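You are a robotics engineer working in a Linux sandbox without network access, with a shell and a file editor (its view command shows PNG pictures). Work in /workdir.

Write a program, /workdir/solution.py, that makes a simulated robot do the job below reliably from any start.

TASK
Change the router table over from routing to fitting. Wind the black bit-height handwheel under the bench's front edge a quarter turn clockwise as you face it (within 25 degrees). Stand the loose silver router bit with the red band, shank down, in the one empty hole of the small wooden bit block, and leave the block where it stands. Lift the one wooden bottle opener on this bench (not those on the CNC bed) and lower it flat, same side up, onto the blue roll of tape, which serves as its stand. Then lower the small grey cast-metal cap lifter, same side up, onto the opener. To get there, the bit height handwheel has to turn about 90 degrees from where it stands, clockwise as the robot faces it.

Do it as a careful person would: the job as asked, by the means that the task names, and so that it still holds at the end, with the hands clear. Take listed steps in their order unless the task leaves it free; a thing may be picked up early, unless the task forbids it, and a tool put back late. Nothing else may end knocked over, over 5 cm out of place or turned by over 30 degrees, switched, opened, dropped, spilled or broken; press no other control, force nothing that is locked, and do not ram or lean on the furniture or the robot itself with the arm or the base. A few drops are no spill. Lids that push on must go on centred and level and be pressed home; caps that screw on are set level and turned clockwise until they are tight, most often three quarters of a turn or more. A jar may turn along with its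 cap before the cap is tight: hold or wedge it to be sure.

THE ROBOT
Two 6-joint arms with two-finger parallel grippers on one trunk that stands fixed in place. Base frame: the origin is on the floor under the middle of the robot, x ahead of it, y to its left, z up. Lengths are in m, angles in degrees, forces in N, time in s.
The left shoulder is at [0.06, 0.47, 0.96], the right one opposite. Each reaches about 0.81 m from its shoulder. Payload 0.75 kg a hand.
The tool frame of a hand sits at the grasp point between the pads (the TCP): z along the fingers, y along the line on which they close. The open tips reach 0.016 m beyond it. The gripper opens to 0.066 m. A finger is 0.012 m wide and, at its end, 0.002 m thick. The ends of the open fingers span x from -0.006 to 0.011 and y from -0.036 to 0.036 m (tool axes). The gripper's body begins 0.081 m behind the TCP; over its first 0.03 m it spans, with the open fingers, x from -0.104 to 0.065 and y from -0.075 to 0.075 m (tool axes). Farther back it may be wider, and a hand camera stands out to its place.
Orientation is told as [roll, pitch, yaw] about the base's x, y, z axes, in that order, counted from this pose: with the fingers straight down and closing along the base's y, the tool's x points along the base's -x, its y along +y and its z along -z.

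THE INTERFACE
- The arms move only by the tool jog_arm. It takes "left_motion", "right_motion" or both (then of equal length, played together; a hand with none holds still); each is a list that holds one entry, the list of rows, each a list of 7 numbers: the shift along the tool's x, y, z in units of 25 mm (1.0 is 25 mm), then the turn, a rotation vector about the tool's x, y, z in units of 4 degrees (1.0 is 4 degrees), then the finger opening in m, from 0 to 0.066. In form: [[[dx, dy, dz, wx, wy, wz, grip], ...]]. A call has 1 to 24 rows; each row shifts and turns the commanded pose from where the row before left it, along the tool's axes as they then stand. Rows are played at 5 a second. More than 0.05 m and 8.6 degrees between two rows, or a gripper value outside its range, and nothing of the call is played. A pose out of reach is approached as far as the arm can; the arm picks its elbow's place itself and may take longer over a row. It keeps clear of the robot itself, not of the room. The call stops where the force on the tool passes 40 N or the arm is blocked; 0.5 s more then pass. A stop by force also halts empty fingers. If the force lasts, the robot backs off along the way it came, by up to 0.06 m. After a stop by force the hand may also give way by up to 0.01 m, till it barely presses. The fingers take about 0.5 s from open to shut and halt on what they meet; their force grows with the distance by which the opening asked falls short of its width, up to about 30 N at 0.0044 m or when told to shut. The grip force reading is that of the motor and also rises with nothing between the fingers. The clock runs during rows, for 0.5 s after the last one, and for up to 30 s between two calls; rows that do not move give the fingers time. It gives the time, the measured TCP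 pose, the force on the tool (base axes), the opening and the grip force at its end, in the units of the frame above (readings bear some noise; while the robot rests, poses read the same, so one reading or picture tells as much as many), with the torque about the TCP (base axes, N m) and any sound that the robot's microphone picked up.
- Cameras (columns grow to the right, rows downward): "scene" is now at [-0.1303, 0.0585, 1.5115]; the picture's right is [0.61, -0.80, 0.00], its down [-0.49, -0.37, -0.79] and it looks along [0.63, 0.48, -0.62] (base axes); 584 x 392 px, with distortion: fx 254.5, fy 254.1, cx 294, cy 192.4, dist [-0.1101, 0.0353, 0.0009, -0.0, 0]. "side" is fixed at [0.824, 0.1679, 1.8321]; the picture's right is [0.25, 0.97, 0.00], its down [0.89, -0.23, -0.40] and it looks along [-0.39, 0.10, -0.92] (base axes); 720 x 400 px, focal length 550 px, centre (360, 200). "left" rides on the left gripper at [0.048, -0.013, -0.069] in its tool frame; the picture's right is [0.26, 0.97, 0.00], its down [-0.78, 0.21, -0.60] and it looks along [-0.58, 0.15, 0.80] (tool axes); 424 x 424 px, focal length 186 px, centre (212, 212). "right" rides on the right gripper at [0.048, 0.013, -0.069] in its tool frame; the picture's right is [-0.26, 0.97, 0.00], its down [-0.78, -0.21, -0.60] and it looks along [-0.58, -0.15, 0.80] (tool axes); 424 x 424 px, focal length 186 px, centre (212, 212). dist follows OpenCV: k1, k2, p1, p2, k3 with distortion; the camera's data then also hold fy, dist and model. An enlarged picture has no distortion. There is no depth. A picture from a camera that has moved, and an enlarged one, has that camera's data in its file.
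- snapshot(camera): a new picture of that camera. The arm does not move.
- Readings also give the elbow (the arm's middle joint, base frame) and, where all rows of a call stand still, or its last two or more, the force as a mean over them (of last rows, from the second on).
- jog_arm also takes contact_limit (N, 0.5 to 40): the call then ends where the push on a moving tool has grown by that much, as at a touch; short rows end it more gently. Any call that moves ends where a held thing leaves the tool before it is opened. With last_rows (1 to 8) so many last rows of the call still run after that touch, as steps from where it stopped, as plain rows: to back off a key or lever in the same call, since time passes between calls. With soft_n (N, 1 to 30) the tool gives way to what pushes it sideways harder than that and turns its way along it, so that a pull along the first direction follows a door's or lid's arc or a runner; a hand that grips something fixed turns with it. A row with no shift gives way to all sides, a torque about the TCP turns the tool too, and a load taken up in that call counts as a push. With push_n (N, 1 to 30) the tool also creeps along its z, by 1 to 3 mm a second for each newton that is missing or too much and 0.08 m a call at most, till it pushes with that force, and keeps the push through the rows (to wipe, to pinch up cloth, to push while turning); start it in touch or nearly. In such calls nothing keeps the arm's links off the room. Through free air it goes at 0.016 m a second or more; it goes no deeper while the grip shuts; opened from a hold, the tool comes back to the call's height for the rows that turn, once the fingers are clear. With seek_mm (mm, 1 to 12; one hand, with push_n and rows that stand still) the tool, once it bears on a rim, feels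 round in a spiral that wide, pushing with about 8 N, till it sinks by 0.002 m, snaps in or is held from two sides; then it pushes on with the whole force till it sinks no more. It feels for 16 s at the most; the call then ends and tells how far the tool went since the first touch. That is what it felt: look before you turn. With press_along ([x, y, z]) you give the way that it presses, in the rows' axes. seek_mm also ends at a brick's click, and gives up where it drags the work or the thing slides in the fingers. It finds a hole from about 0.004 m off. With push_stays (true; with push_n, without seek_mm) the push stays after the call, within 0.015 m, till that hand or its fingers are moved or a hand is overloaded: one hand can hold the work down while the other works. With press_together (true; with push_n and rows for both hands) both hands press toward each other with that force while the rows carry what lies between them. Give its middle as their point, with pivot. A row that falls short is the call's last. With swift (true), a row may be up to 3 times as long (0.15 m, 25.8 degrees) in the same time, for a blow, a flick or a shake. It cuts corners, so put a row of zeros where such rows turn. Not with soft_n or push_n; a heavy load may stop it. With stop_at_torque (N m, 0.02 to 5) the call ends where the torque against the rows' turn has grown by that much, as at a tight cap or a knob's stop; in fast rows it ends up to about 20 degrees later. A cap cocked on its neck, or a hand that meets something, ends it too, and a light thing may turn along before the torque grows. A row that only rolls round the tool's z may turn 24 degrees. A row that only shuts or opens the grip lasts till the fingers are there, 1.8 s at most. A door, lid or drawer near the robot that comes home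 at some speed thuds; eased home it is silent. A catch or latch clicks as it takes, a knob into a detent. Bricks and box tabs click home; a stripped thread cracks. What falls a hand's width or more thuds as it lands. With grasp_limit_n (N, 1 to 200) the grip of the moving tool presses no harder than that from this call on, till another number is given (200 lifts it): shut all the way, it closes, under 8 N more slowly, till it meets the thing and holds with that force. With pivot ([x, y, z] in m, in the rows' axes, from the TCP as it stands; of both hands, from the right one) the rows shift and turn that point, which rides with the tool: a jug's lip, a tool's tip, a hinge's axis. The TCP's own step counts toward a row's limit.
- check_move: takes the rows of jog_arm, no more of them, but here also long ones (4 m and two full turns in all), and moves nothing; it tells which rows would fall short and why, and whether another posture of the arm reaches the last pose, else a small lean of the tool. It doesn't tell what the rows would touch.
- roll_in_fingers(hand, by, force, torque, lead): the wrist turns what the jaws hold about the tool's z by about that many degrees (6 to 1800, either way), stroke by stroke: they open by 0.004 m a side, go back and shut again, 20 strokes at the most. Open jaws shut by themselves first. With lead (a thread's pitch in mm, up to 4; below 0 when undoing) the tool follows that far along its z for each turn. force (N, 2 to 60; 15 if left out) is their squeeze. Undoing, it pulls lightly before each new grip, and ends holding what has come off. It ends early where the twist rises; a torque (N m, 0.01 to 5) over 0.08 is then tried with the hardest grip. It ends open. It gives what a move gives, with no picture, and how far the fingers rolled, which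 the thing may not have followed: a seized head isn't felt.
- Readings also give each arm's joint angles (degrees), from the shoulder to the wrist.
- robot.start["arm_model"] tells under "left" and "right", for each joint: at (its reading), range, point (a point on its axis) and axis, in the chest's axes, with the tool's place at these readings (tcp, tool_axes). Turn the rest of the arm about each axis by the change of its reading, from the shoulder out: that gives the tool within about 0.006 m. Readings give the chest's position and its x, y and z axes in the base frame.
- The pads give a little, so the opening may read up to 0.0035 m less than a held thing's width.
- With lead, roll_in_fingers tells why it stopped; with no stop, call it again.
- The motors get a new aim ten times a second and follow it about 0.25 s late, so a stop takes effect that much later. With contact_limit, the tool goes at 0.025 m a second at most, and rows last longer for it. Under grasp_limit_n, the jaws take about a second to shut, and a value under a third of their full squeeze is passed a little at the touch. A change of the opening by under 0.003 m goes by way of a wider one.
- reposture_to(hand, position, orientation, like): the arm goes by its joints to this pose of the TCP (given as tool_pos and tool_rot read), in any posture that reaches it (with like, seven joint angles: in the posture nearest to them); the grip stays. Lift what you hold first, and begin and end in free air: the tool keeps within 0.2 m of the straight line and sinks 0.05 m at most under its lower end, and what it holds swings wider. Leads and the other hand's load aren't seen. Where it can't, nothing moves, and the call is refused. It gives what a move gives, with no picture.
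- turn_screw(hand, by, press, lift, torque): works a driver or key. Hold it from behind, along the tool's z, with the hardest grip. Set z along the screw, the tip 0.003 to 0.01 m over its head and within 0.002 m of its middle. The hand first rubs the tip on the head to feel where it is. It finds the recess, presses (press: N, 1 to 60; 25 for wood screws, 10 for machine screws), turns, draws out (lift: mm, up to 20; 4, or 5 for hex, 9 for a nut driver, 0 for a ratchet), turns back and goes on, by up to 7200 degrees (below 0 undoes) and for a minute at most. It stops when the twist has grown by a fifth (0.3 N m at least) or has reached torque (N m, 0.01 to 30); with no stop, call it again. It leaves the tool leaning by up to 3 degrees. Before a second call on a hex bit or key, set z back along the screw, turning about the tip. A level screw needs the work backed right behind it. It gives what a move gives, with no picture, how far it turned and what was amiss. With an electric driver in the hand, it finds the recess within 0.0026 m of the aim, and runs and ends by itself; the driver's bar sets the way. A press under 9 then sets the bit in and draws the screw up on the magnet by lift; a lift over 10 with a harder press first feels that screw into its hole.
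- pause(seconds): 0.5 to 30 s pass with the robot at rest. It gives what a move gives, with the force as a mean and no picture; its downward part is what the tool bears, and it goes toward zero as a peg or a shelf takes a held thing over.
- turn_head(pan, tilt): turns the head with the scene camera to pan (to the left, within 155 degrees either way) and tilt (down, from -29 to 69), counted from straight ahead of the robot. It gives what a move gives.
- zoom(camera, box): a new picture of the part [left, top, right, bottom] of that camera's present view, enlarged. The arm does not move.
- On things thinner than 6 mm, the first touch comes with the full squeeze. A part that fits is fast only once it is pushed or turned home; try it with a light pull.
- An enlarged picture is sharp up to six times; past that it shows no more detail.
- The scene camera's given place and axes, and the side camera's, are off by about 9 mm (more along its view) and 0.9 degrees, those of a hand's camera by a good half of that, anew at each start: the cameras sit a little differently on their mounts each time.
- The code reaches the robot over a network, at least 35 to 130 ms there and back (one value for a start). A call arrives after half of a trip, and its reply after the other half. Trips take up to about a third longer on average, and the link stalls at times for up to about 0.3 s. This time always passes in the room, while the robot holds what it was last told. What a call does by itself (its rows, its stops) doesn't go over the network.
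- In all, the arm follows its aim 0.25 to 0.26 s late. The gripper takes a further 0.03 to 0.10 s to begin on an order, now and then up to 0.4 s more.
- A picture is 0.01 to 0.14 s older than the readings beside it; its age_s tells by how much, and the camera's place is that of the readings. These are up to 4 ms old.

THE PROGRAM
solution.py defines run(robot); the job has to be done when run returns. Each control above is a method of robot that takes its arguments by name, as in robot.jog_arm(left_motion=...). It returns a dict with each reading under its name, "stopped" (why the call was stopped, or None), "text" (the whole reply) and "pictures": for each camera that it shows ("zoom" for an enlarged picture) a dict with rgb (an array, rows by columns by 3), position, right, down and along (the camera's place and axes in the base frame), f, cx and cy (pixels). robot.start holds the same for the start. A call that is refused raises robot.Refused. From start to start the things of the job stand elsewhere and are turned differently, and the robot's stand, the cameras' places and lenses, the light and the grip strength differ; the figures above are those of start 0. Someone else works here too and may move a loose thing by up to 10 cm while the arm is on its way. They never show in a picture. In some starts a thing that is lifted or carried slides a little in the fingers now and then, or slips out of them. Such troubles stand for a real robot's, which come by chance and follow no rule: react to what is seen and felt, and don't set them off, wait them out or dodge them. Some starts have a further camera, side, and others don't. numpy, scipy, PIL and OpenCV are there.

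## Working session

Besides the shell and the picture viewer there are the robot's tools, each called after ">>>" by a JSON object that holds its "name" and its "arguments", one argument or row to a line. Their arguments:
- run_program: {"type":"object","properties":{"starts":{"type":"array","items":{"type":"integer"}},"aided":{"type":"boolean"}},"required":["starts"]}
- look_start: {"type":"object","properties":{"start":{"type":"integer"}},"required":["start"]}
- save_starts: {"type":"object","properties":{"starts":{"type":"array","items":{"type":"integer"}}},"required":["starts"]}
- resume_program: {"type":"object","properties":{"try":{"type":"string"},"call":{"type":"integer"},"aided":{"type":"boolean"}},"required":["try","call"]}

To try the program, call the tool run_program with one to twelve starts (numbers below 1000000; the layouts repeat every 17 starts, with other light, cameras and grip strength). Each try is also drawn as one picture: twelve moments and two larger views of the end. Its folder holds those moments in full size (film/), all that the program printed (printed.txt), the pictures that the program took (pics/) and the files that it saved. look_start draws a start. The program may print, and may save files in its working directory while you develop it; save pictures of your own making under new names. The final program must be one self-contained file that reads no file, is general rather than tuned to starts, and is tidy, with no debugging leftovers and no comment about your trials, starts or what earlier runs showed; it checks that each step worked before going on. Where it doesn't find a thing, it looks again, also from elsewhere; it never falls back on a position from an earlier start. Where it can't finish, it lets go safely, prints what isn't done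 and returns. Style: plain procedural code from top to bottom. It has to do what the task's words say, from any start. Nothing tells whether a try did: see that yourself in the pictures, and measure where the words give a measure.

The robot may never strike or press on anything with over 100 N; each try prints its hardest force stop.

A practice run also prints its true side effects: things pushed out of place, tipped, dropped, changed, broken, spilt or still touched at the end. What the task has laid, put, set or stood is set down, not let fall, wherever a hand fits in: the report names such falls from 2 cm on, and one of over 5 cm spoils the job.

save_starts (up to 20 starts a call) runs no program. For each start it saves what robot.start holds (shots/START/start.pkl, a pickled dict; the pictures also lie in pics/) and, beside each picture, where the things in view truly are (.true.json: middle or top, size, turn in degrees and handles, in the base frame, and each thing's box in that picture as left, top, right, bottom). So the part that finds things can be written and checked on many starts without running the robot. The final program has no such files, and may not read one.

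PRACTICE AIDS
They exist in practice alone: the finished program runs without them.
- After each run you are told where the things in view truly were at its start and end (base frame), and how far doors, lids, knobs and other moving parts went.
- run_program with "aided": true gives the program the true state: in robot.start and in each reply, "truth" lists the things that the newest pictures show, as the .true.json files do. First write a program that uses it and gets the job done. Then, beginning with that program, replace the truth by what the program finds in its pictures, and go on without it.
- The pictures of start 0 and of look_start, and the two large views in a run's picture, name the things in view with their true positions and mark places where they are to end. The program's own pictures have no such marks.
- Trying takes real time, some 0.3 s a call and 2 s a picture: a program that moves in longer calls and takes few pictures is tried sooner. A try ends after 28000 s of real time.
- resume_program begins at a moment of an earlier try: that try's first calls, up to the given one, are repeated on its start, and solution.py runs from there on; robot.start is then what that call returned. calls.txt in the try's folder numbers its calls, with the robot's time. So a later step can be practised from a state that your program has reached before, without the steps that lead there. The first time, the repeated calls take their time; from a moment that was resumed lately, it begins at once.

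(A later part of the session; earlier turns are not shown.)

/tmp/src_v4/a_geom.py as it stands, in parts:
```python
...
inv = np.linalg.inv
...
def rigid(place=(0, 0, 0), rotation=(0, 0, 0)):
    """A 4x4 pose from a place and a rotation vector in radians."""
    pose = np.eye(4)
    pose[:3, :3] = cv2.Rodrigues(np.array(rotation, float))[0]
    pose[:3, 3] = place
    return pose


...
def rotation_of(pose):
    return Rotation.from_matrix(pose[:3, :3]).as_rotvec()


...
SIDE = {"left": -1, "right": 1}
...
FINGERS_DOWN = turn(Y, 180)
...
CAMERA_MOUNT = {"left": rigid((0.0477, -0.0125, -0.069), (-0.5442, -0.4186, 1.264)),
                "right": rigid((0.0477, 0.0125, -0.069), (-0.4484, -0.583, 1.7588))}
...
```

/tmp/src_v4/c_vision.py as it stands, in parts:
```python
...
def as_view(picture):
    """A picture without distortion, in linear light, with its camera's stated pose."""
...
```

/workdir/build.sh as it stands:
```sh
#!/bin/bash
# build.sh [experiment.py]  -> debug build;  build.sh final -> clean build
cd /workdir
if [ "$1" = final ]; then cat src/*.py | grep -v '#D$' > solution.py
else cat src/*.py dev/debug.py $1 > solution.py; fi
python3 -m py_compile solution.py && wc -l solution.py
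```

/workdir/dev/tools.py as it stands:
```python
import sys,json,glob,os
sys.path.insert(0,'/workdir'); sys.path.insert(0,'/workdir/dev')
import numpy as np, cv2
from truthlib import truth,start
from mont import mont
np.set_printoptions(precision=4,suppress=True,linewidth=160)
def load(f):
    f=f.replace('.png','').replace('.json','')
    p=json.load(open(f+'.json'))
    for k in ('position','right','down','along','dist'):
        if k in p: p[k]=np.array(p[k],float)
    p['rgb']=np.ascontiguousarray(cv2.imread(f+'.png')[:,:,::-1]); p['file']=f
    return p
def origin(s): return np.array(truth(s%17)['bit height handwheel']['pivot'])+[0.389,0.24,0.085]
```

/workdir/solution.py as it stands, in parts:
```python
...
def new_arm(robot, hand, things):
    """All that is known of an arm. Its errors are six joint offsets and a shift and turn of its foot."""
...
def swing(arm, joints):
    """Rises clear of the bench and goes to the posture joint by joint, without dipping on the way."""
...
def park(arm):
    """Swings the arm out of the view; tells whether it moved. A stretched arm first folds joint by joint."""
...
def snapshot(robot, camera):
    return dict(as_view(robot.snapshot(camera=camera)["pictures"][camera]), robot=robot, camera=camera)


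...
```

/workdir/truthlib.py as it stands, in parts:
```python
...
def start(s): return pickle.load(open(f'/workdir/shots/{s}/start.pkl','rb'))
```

```bash
cd /workdir; awk '$1>=87 && $1<=114' runs/024_start1003/log.txt | grep -v band | sed 's/  */ /g; s/\(\.[0-9][0-9][0-9]\)[0-9]*/\1/g' | cut -c1-120; grep -n "def true_pose" -A3 src/b_motion.py | head -1
```

```text
 87 148.8 move left [-0.317 -0.141 0.037] miss [-0.594 0.027 0.034] [-0.015 0.123 -0.400]
 88 148.8 look left 54 0.792 [ 0.082 -0.012 0.129] [-0.013 0.006 0.030]
 89 148.8 match bit 0.81 0.0 [0.702 2.846 3.190] [4.217 0.868 0.023]
 89 148.8 lifted bit 0.008 0.099
 92 156.3 match block 0.46 0.85 [ 0.055 -0.025 0. ] [0. 0. 0.009]
 93 156.3 candidate block 0.355 [-0.107 0.405 ] 0
 93 156.3 candidate block 0.355 [-0.107 0.405 ] 180
 93 156.3 candidate block 0.278 [-0.387 0. ] -90
 93 156.3 candidate block 0.278 [-0.387 0. ] 90
 94 156.3 match block 0.3 1.0 [-0.239 -2.000 0. ] [ 0. 0. -0.011]
 94 156.3 match block 0.3 1.0 [-0.239 -2.000 0. ] [ 0. 0. -0.011]
 95 156.3 match block 0.19 1.0 [-0.726 -0.704 0. ] [ 0. 0. -2.271]
 95 156.3 match block 0.19 1.0 [-0.726 -0.704 0. ] [ 0. 0. -2.271]
 95 156.3 support moved [0. 0. 0.]
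 96 164.0 move left [-0.266 -0.069 0.101] miss [-0.958 -0.223 2.367] [-0.015 0.123 -0.400]
 97 164.0 look left 155 0.887 [-3.056 -1.621 -5.563] [-0.880 0.295 -0.603]
 98 164.0 match block 0.93 1.0 [0.744 4.673 2.534] [-0.193 0.872 -0.171]
 98 164.0 match bit 0.76 0.0 [-2.153 -4.087 1.771 ] [-3.045 2.775 -0.372]
 98 164.0 TIP 0.008 [ 2.336 -0.677 2.470] [-0.839 -0.652 ] aim [0. 0.] depth 0.001
 99 166.8 move left [-0.264 -0.064 0.092] miss [-3.290 -3.612 5.368] [ 0.234 0.695 -1. ]
 100 166.8 look left 138 0.955 [-0.750 1.494 -0.795] [ 0.007 -0.277 0.124]
 101 166.8 match block 0.9 1.0 [-0.663 1.431 1.512] [-0.271 0.821 0.291]
 101 166.8 match bit 0.77 0.0 [-2.466 -4.359 1.689] [-3.332 3.511 -0.338]
 101 166.8 TIP -0.004 [-2.927 2.001 2.513] [ 0.705 -0.722] aim [0. 0.] depth 0.001
 102 169.1 move left [-0.266 -0.064 0.099] miss [-3.893 -1.196 -2.375] [ 0.234 0.695 -1. ]
 103 169.1 look left 136 0.924 [ 0.099 0.606 -0.797] [ 0.066 -0.222 0.046]
 104 169.1 match block 0.9 1.0 [0.654 0.931 1.244] [-0.18 0.515 -0.094 ]
 104 169.1 match bit 0.77 0.0 [-2.371 -4.377 1.992] [-1.810 2.141 -0.302]
 104 169.1 TIP 0.004 [-3.747 -0.708 2.552 ] [0.755 0.460] aim [ 1.463 -1.000] depth 0.001
 105 171.4 move left [-0.266 -0.063 0.099 ] miss [-4.318 -3.599 -2.350] [ 0.404 0.629 -1. ]
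 106 171.4 look left 133 0.915 [-0.305 -0.121 -0.270] [ 0.008 -0.147 0.037]
 107 171.4 match block 0.91 1.0 [-0.042 -0.279 0.890] [-0.146 0.410 0.055]
 107 171.4 match bit 0.88 1.0 [-3.074 -5.004 -3.304] [-4.195 4.069 -0.277]
 107 171.4 TIP 0.004 [ 6.448 -6.446 -0.227] [-3.950 4.343 ] aim [ 1.463 -1.000] depth 0.001
 108 175.2 move left [-0.265 -0.061 0.100] miss [-5.334 -4.495 -2.998 ] [ 0.458 0.542 -1. ]
 109 175.2 look left 108 0.947 [-0.160 -0.162 -0.605] [-0.014 -0.121 -0.006]
 110 175.2 match block 0.92 1.0 [0.125 0.393 0.768] [-0.12 0.370 0.039]
 110 175.2 match bit 0.99 1.0 [-0.251 -0.368 0.083] [ 0.242 -0.170 -0.046 ]
 110 175.2 TIP 0.004 [ 0.642 -2.293 2.163] [0.345 0.306] aim [ 1.463 -1.000] depth -0.002
 111 177.7 move left [-0.265 -0.060 0.091] miss [-5.944 -4.228 2.143] [ 0.501 0.5 -1. ]
 112 177.7 look left 100 0.956 [ 0.034 -0.271 -0.271] [ 0.020 -0.115 -0.039]
 113 177.7 match block 0.94 1.0 [ 0.006 -0.537 0.600] [-0.097 0.296 -0.028]
 113 177.7 match bit 0.95 1.0 [0.088 0.104 0.003] [ 0.218 -0.180 0.012]
 113 177.7 TIP -0.004 [-0.811 -2.110 -0.229] [0.737 0.042] aim [ 1.463 -1.000] depth 0.000
 114 180.1 move left [-0.264 -0.061 0.099] miss [-4.198 -5.152 0.175 ] [ 0.501 0.5 -1. ]
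13:def true_pose(arm, joints, errors):
```

>>> {"name": "save_starts", "arguments": {
  "starts": [1001,1002,1003,1004,1005,21,22,26,2000,2001,2002,2003,50000,50001,50002,50003,777777,777778,777779,777780]
}}

```text
shots/1001: start.pkl, pics/000_scene.true.json, pics/000_right.true.json, pics/000_left.true.json, pics/000_side.true.json
shots/1002: start.pkl, pics/000_scene.true.json, pics/000_right.true.json, pics/000_left.true.json, pics/000_side.true.json
shots/1003: start.pkl, pics/000_scene.true.json, pics/000_right.true.json, pics/000_left.true.json, pics/000_side.true.json
shots/1004: start.pkl, pics/000_scene.true.json, pics/000_right.true.json, pics/000_left.true.json, pics/000_side.true.json
shots/1005: start.pkl, pics/000_scene.true.json, pics/000_right.true.json, pics/000_left.true.json, pics/000_side.true.json
shots/21: start.pkl, pics/000_scene.true.json, pics/000_right.true.json, pics/000_left.true.json, pics/000_side.true.json
shots/22: start.pkl, pics/000_scene.true.json, pics/000_right.true.json, pics/000_left.true.json, pics/000_side.true.json
shots/26: start.pkl, pics/000_scene.true.json, pics/000_right.true.json, pics/000_left.true.json, pics/000_side.true.json
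shots/2000: start.pkl, pics/000_scene.true.json, pics/000_right.true.json, pics/000_left.true.json, pics/000_side.true.json
shots/2001: start.pkl, pics/000_scene.true.json, pics/000_right.true.json, pics/000_left.true.json, pics/000_side.true.json
shots/2002: start.pkl, pics/000_scene.true.json, pics/000_right.true.json, pics/000_left.true.json, pics/000_side.true.json
shots/2003: start.pkl, pics/000_scene.true.json, pics/000_right.true.json, pics/000_left.true.json, pics/000_side.true.json
shots/50000: start.pkl, pics/000_scene.true.json, pics/000_right.true.json, pics/000_left.true.json, pics/000_side.true.json
shots/50001: start.pkl, pics/000_scene.true.json, pics/000_right.true.json, pics/000_left.true.json, pics/000_side.true.json
shots/50002: start.pkl, pics/000_scene.true.json, pics/000_right.true.json, pics/000_left.true.json, pics/000_side.true.json
shots/50003: start.pkl, pics/000_scene.true.json, pics/000_right.true.json, pics/000_left.true.json, pics/000_side.true.json
shots/777777: start.pkl, pics/000_scene.true.json, pics/000_right.true.json, pics/000_left.true.json, pics/000_side.true.json
shots/777778: start.pkl, pics/000_scene.true.json, pics/000_right.true.json, pics/000_left.true.json, pics/000_side.true.json
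shots/777779: start.pkl, pics/000_scene.true.json, pics/000_right.true.json, pics/000_left.true.json, pics/000_side.true.json
shots/777780: start.pkl, pics/000_scene.true.json, pics/000_right.true.json, pics/000_left.true.json, pics/000_side.true.json
```

```bash
cd /workdir; cat > dev/t_m.py <<'E'
from lib import *
np.set_printoptions(precision=1,suppress=True)
for s in sorted(int(d) for d in os.listdir('shots') if d.isdigit()):
    st=pickle.load(open(f'shots/{s}/start.pkl','rb')); o=[]; big=0
    for h in SIDE:
        T=rigid(st[h+'_tool_pos'],Rotation.from_euler('xyz',st[h+'_tool_rot'],degrees=True).as_rotvec())@FINGERS_DOWN
        M=inv(T)@as_view(st['pictures'][h])['pose']; d=np.r_[(M-CAMERA_MOUNT[h])[:3,3]*1e3,np.degrees(rotation_of(M@inv(CAMERA_MOUNT[h])))]
        o+=[d,round(st['pictures'][h]['f']),st['pictures'][h].get('dist') is not None]; big=max(big,abs(d).max())
    if big>0.4: print(s,*o)
    else: print(s,end=' ')
E
python3 dev/t_m.py
```

```text
0 [ 1.   0.8 -0.3  0.2 -0.   0. ] 186 False [-0.9 -0.3  0.2  0.   0.   0. ] 186 False
1 [ 0.3  1.7 -0.5 -0.   0.   0. ] 186 False [-0.5 -0.8  0.1 -0.1 -0.   0. ] 186 False
2 [ 0.8  1.1 -0.5  0.1 -0.1 -0. ] 186 False [-0.8 -0.1  0.3  0.  -0.   0. ] 186 False
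3 [ 0.5 -1.  -0.5  0.1  0.  -0. ] 186 False [ 0.2  0.9 -0.1  0.  -0.1 -0.1] 186 False
4 [ 1.3  1.  -0.3 -0.   0.  -0. ] 186 False [-0.9 -0.   0.1 -0.1  0.  -0.1] 186 False
5 [-0.4  1.  -0.5  0.1  0.   0.1] 186 False [ 0.4 -0.6 -0.   0.1  0.   0.1] 186 False
6 [ 0.5  0.9 -0.5  0.   0.   0.1] 186 False [-0.3 -0.2  0.1  0.   0.   0. ] 186 False
7 [-0.7  0.5 -0.1 -0.   0.1 -0.1] 186 False [ 0.6 -0.8  0.1 -0.1 -0.  -0.1] 186 False
8 [ 1.6  0.6 -0.7 -0.   0.   0.1] 186 False [-0.6  0.2 -0.  -0.   0.1  0. ] 186 False
9 [-0.1 -1.4 -0.6  0.   0.1  0. ] 186 False [ 0.6  0.7 -0.1 -0.1  0.1 -0. ] 186 False
10 [ 0.5 -2.  -0.3  0.   0.  -0. ] 186 False [ 0.4  1.3  0.2  0.1  0.1 -0.1] 186 False
11 [-0.8  0.8 -0.5 -0.   0.   0. ] 186 False [ 3.9  0.4  3.  -0.1  0.   0. ] 186 False
12 [-0.9 -1.5 -0.5 -0.1  0.1 -0.1] 186 False [ 0.9  0.4  0.4 -0.1  0.  -0.1] 186 False
13 [-1.2 -0.9 -0.6  0.1  0.  -0.1] 186 False [1.1 0.  0.2 0.1 0.1 0. ] 186 False
14 [-0.2 -1.4 -0.2 -0.  -0.1 -0. ] 186 False [ 0.8  0.6  0.1 -0.1 -0.   0. ] 186 False
15 [-0.9 -0.2 -0.6  0.   0.1  0. ] 186 False [-5.8 -1.8  9.2 -0.1  0.1  0. ] 186 False
16 [ 1.2 -0.1 -0.7 -0.1  0.   0.1] 186 False [-0.7  0.2 -0.  -0.   0.   0.1] 186 False
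17 [ 0.1  1.2 -0.1  0.   0.1  0.1] 186 False [-0.2 -0.9  0.1 -0.1  0.1  0.1] 186 False
18 [-1.2 -0.5 -0.2 -0.  -0.1 -0. ] 186 False [ 1.  -0.1  0.3  0.  -0.1 -0.1] 186 False
19 [ 0.1  1.2 -0.6 -0.1  0.1  0. ] 186 False [-0.1 -0.6  0.3 -0.1  0.1  0.1] 186 False
21 [ 1.1  1.  -0.3  0.  -0.  -0. ] 186 False [-0.1 -0.3  0.4  0.   0.1 -0.1] 186 False
22 [-0.5  1.3 -0.6  0.   0.1  0.1] 186 False [-0.  -0.9  0.2 -0.1  0.   0.1] 186 False
26 [-1.2 -0.4 -0.2  0.1 -0.  -0. ] 186 False [ 1.1 -0.1  0.2  0.1 -0.  -0. ] 186 False
1001 [ 0.1  1.6 -0.4 -0.1 -0.  -0. ] 186 False [-0.3 -0.5 -0.1 -0.1  0.  -0.1] 186 False
1002 [-0.7 -1.2 -0.3  0.1 -0.1  0.1] 186 False [ 1.2  0.5  0.1  0.1 -0.   0. ] 186 False
1003 [-4.9  1.5  4.7  0.   0.   0.1] 186 False [ 0.6 -1.  -0.  -0.1  0.   0. ] 186 False
1004 [ 1.   0.2 -0.5 -0.   0.1  0.1] 186 False [-0.6  0.5 -0.  -0.1  0.1  0. ] 186 False
1005 [-1.   0.2 -0.4  0.   0.2  0. ] 186 False [ 0.7 -0.1  0.4  0.1  0.2 -0. ] 186 False
2000 [ 1.4 -0.9 -0.5 -0.  -0.  -0. ] 186 False [-0.4  1.   0.1 -0.1 -0.  -0. ] 186 False
2001 [-0.8 -0.5 -0.   0.  -0.1  0. ] 186 False [ 0.9 -0.2  0.1 -0.  -0.1 -0. ] 186 False
2002 [ 0.9 -0.6 -0.6  0.   0.1 -0. ] 186 False [-0.6  0.9  0.  -0.   0.   0. ] 186 False
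2003 [ 1.4  0.1 -0.3  0.  -0.  -0. ] 186 False [-0.7  0.4 -0.4  0.  -0.  -0.1] 186 False
50000 [ 0.7 -1.3 -0.3  0.   0.1  0.1] 186 False [ 0.2  1.  -0.1  0.   0.   0.1] 186 False
50001 [ 0.7  0.9 -0.6  0.1  0.   0. ] 186 False [-0.8 -0.3  0.2  0.1 -0.   0. ] 186 False
50002 [-0.3 -0.9 -0.4 -0.   0.1  0.1] 186 False [ 0.7  0.7 -0.   0.   0.   0.1] 186 False
50003 [ 0.8  0.7 -0.4  0.   0.  -0. ] 186 False [-0.6 -0.4 -0.2 -0.1  0.   0. ] 186 False
777777 [ 1.  -1.4 -0.4  0.   0.2  0. ] 186 False [-0.6  1.2  0.4 -0.   0.1  0. ] 186 False
777778 [ 0.4 -1.3 -0.4 -0.  -0.  -0.1] 186 False [ 0.4  0.9 -0.1 -0.1 -0.  -0. ] 186 False
777779 [-0.8 -0.5 -0.4 -0.  -0.1 -0. ] 186 False [ 1.   0.  -0.4  0.  -0.1  0. ] 186 False
777780 [ 1.   0.8 -0.1  0.   0.1 -0.1] 186 False [-0.7 -0.4 -0.2  0.   0.1 -0.1] 186 False
```

```bash
cd /workdir; cat > dev/e20.py <<'E'

def run(robot):
    out=open('out.txt','w'); np.set_printoptions(precision=1,suppress=True,linewidth=200)
    def show(tag,h,r,pic):
        T=rigid(r[h+'_tool_pos'],Rotation.from_euler('xyz',r[h+'_tool_rot'],degrees=True).as_rotvec())@FINGERS_DOWN
        C=as_view(pic)['pose']; M=inv(T)@C
        print(tag,h,'tool',(M-CAMERA_MOUNT[h])[:3,3]*1e3,'base',(C-T@CAMERA_MOUNT[h])[:3,3]*1e3,'rot',100*np.degrees(rotation_of(C@inv(T@CAMERA_MOUNT[h]))).round(2),'at',(100*C[:3,3]).round(),file=out,flush=True)
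    for h in SIDE:
        arm=new_arm(robot,h,{}); show('start',h,robot.start,robot.start['pictures'][h]); park(arm)
        for j in ([-55,-20,100,0,100,0],[-55,-20,100,0,100,120],[-20,10,70,0,60,0],[-20,10,70,70,60,-90]):
            swing(arm,np.array(j,float)); s=robot.snapshot(camera=h); show('jog  ',h,arm['reading'],s['pictures'][h])
            r=robot.pause(seconds=1); s=robot.snapshot(camera=h); show('pause',h,r,s['pictures'][h])
        park(arm)
    print(list(s), list(arm['reading']['pictures']),file=out,flush=True)
E
cp solution.py /tmp/sol_keep.py; ./build.sh dev/e20.py
```

```text
1651 solution.py
```

>>> {"name": "run_program", "arguments": {
  "starts": [1003],
  "aided": true
}}

```text
start 1003: the program ran to its end; ended at 86 s after 47 calls; force stops 0; side effects: none; picture: runs/026_start1003/film.png
truly, at the start (base frame, m): bit height handwheel middle [0.475, 0.04, 0.749], turned to -0.0 degrees (shut 0.0, open 360.0); straight bit middle [0.572, 0.343, 0.834], turned 90.0 degrees; fourth bit hole top [0.62, 0.224, 0.838], turned 0.0 degrees; rounded bottle opener middle [0.55, 0.61, 0.839], turned -90.0 degrees; masking tape middle [0.691, 0.545, 0.842], turned -90.0 degrees; cast cap lifter middle [0.583, 0.406, 0.841], turned 103.0 degrees; end mill middle [0.62, 0.296, 0.871], turned 0.0 degrees; v-groove bit middle [0.62, 0.272, 0.869], turned 0.0 degrees; bit block middle [0.62, 0.26, 0.845], turned -90.0 degrees
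truly, at the end (base frame, m): bit height handwheel middle [0.475, 0.04, 0.749], turned to -0.0 degrees (shut 0.0, open 360.0); straight bit middle [0.572, 0.343, 0.834], turned 90.0 degrees; fourth bit hole top [0.62, 0.224, 0.838], turned 0.0 degrees; rounded bottle opener middle [0.55, 0.61, 0.839], turned -90.0 degrees; masking tape middle [0.691, 0.545, 0.842], turned -90.0 degrees; cast cap lifter middle [0.583, 0.406, 0.841], turned 103.0 degrees
truly, parts that move: bit height handwheel turns from 0 (shut) to 360 (open) degrees: -0 at the start, -0 to -0 on the way, -0 at the end; battery latch turns from 0 (shut) to 60 (open) degrees: 0 at the start, 0 to 0 on the way, 0 at the end
```

```bash
cd /workdir; cat runs/025_start1003/out.txt; ./build.sh
```

```text
1637 solution.pycat: runs/025_start1003/out.txt: No such file or directory
```

```bash
cd /workdir; cat runs/026_start1003/out.txt | sed 's/  */ /g'
```

```text
start left tool [-4.9 1.5 4.7] base [ 4.8 1.5 -4.7] rot [-0. 4. -8.] at [ 29. 41. 118.]
jog left tool [-4.8 0.3 4.8] base [ 2.5 4.1 -4.8] rot [ 0. -3. -5.] at [ 19. 63. 118.]
pause left tool [-5.1 0.4 4.4] base [ 2.6 4.3 -4.4] rot [-0. -2. -6.] at [ 19. 63. 118.]
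jog left tool [-2.5 -0.4 4.5] base [-2.5 0.7 -4.5] rot [ 3. -4. -1.] at [ 25. 68. 118.]
pause left tool [-2.5 -0.4 4.6] base [-2.5 0.7 -4.6] rot [ 3. -5. -1.] at [ 25. 68. 118.]
jog left tool [-5.1 1.3 5.9] base [ 6.8 3.8 -1.3] rot [ 1. -0. -6.] at [ 49. 62. 116.]
pause left tool [-5. 1.3 5.9] base [ 6.7 3.9 -1.3] rot [-1. 3. -6.] at [ 49. 62. 116.]
jog left tool [-3.3 2.2 5.1] base [ 5.3 -2.6 2.7] rot [ 4. -1. -1.] at [ 54. 54. 122.]
pause left tool [-3.3 2.4 5.2] base [ 5.4 -2.5 2.7] rot [ 5. 2. -9.] at [ 54. 54. 122.]
start right tool [ 0.6 -1. -0. ] base [-0.6 -1. 0. ] rot [ 8. 5. -1.] at [ 24. 2. 109.]
jog right tool [-0.4 -0.7 0.2] base [-0.3 -0.7 -0.2] rot [ 4. -2. -2.] at [ 19. -63. 118.]
pause right tool [-0.5 -0.7 0.2] base [-0.3 -0.8 -0.2] rot [ 4. -4. -3.] at [ 19. -63. 118.]
jog right tool [-0.5 1.1 0.2] base [-0.5 -1.1 -0.2] rot [-1. -6. -3.] at [ 25. -68. 118.]
pause right tool [-0.6 1.2 0.2] base [-0.5 -1.2 -0.2] rot [-2. -6. -5.] at [ 25. -68. 118.]
jog right tool [ 0.6 -0.4 -0.2] base [-0.7 -0.1 -0.2] rot [ 2. 0. -1.] at [ 49. -61. 116.]
pause right tool [ 0.6 -0.4 -0.2] base [-0.7 -0.1 -0.2] rot [5. 7. 0.] at [ 49. -61. 116.]
jog right tool [ 1.1 0. -1. ] base [-0.8 -1. -0.8] rot [-0. 3. -4.] at [ 54. -54. 122.]
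pause right tool [ 1. 0.1 -1. ] base [-0.8 -0.9 -0.8] rot [ 2. 3. -4.] at [ 54. -54. 122.]
['stopped', 'text', 'taken', 'truth', 'pictures'] []
```

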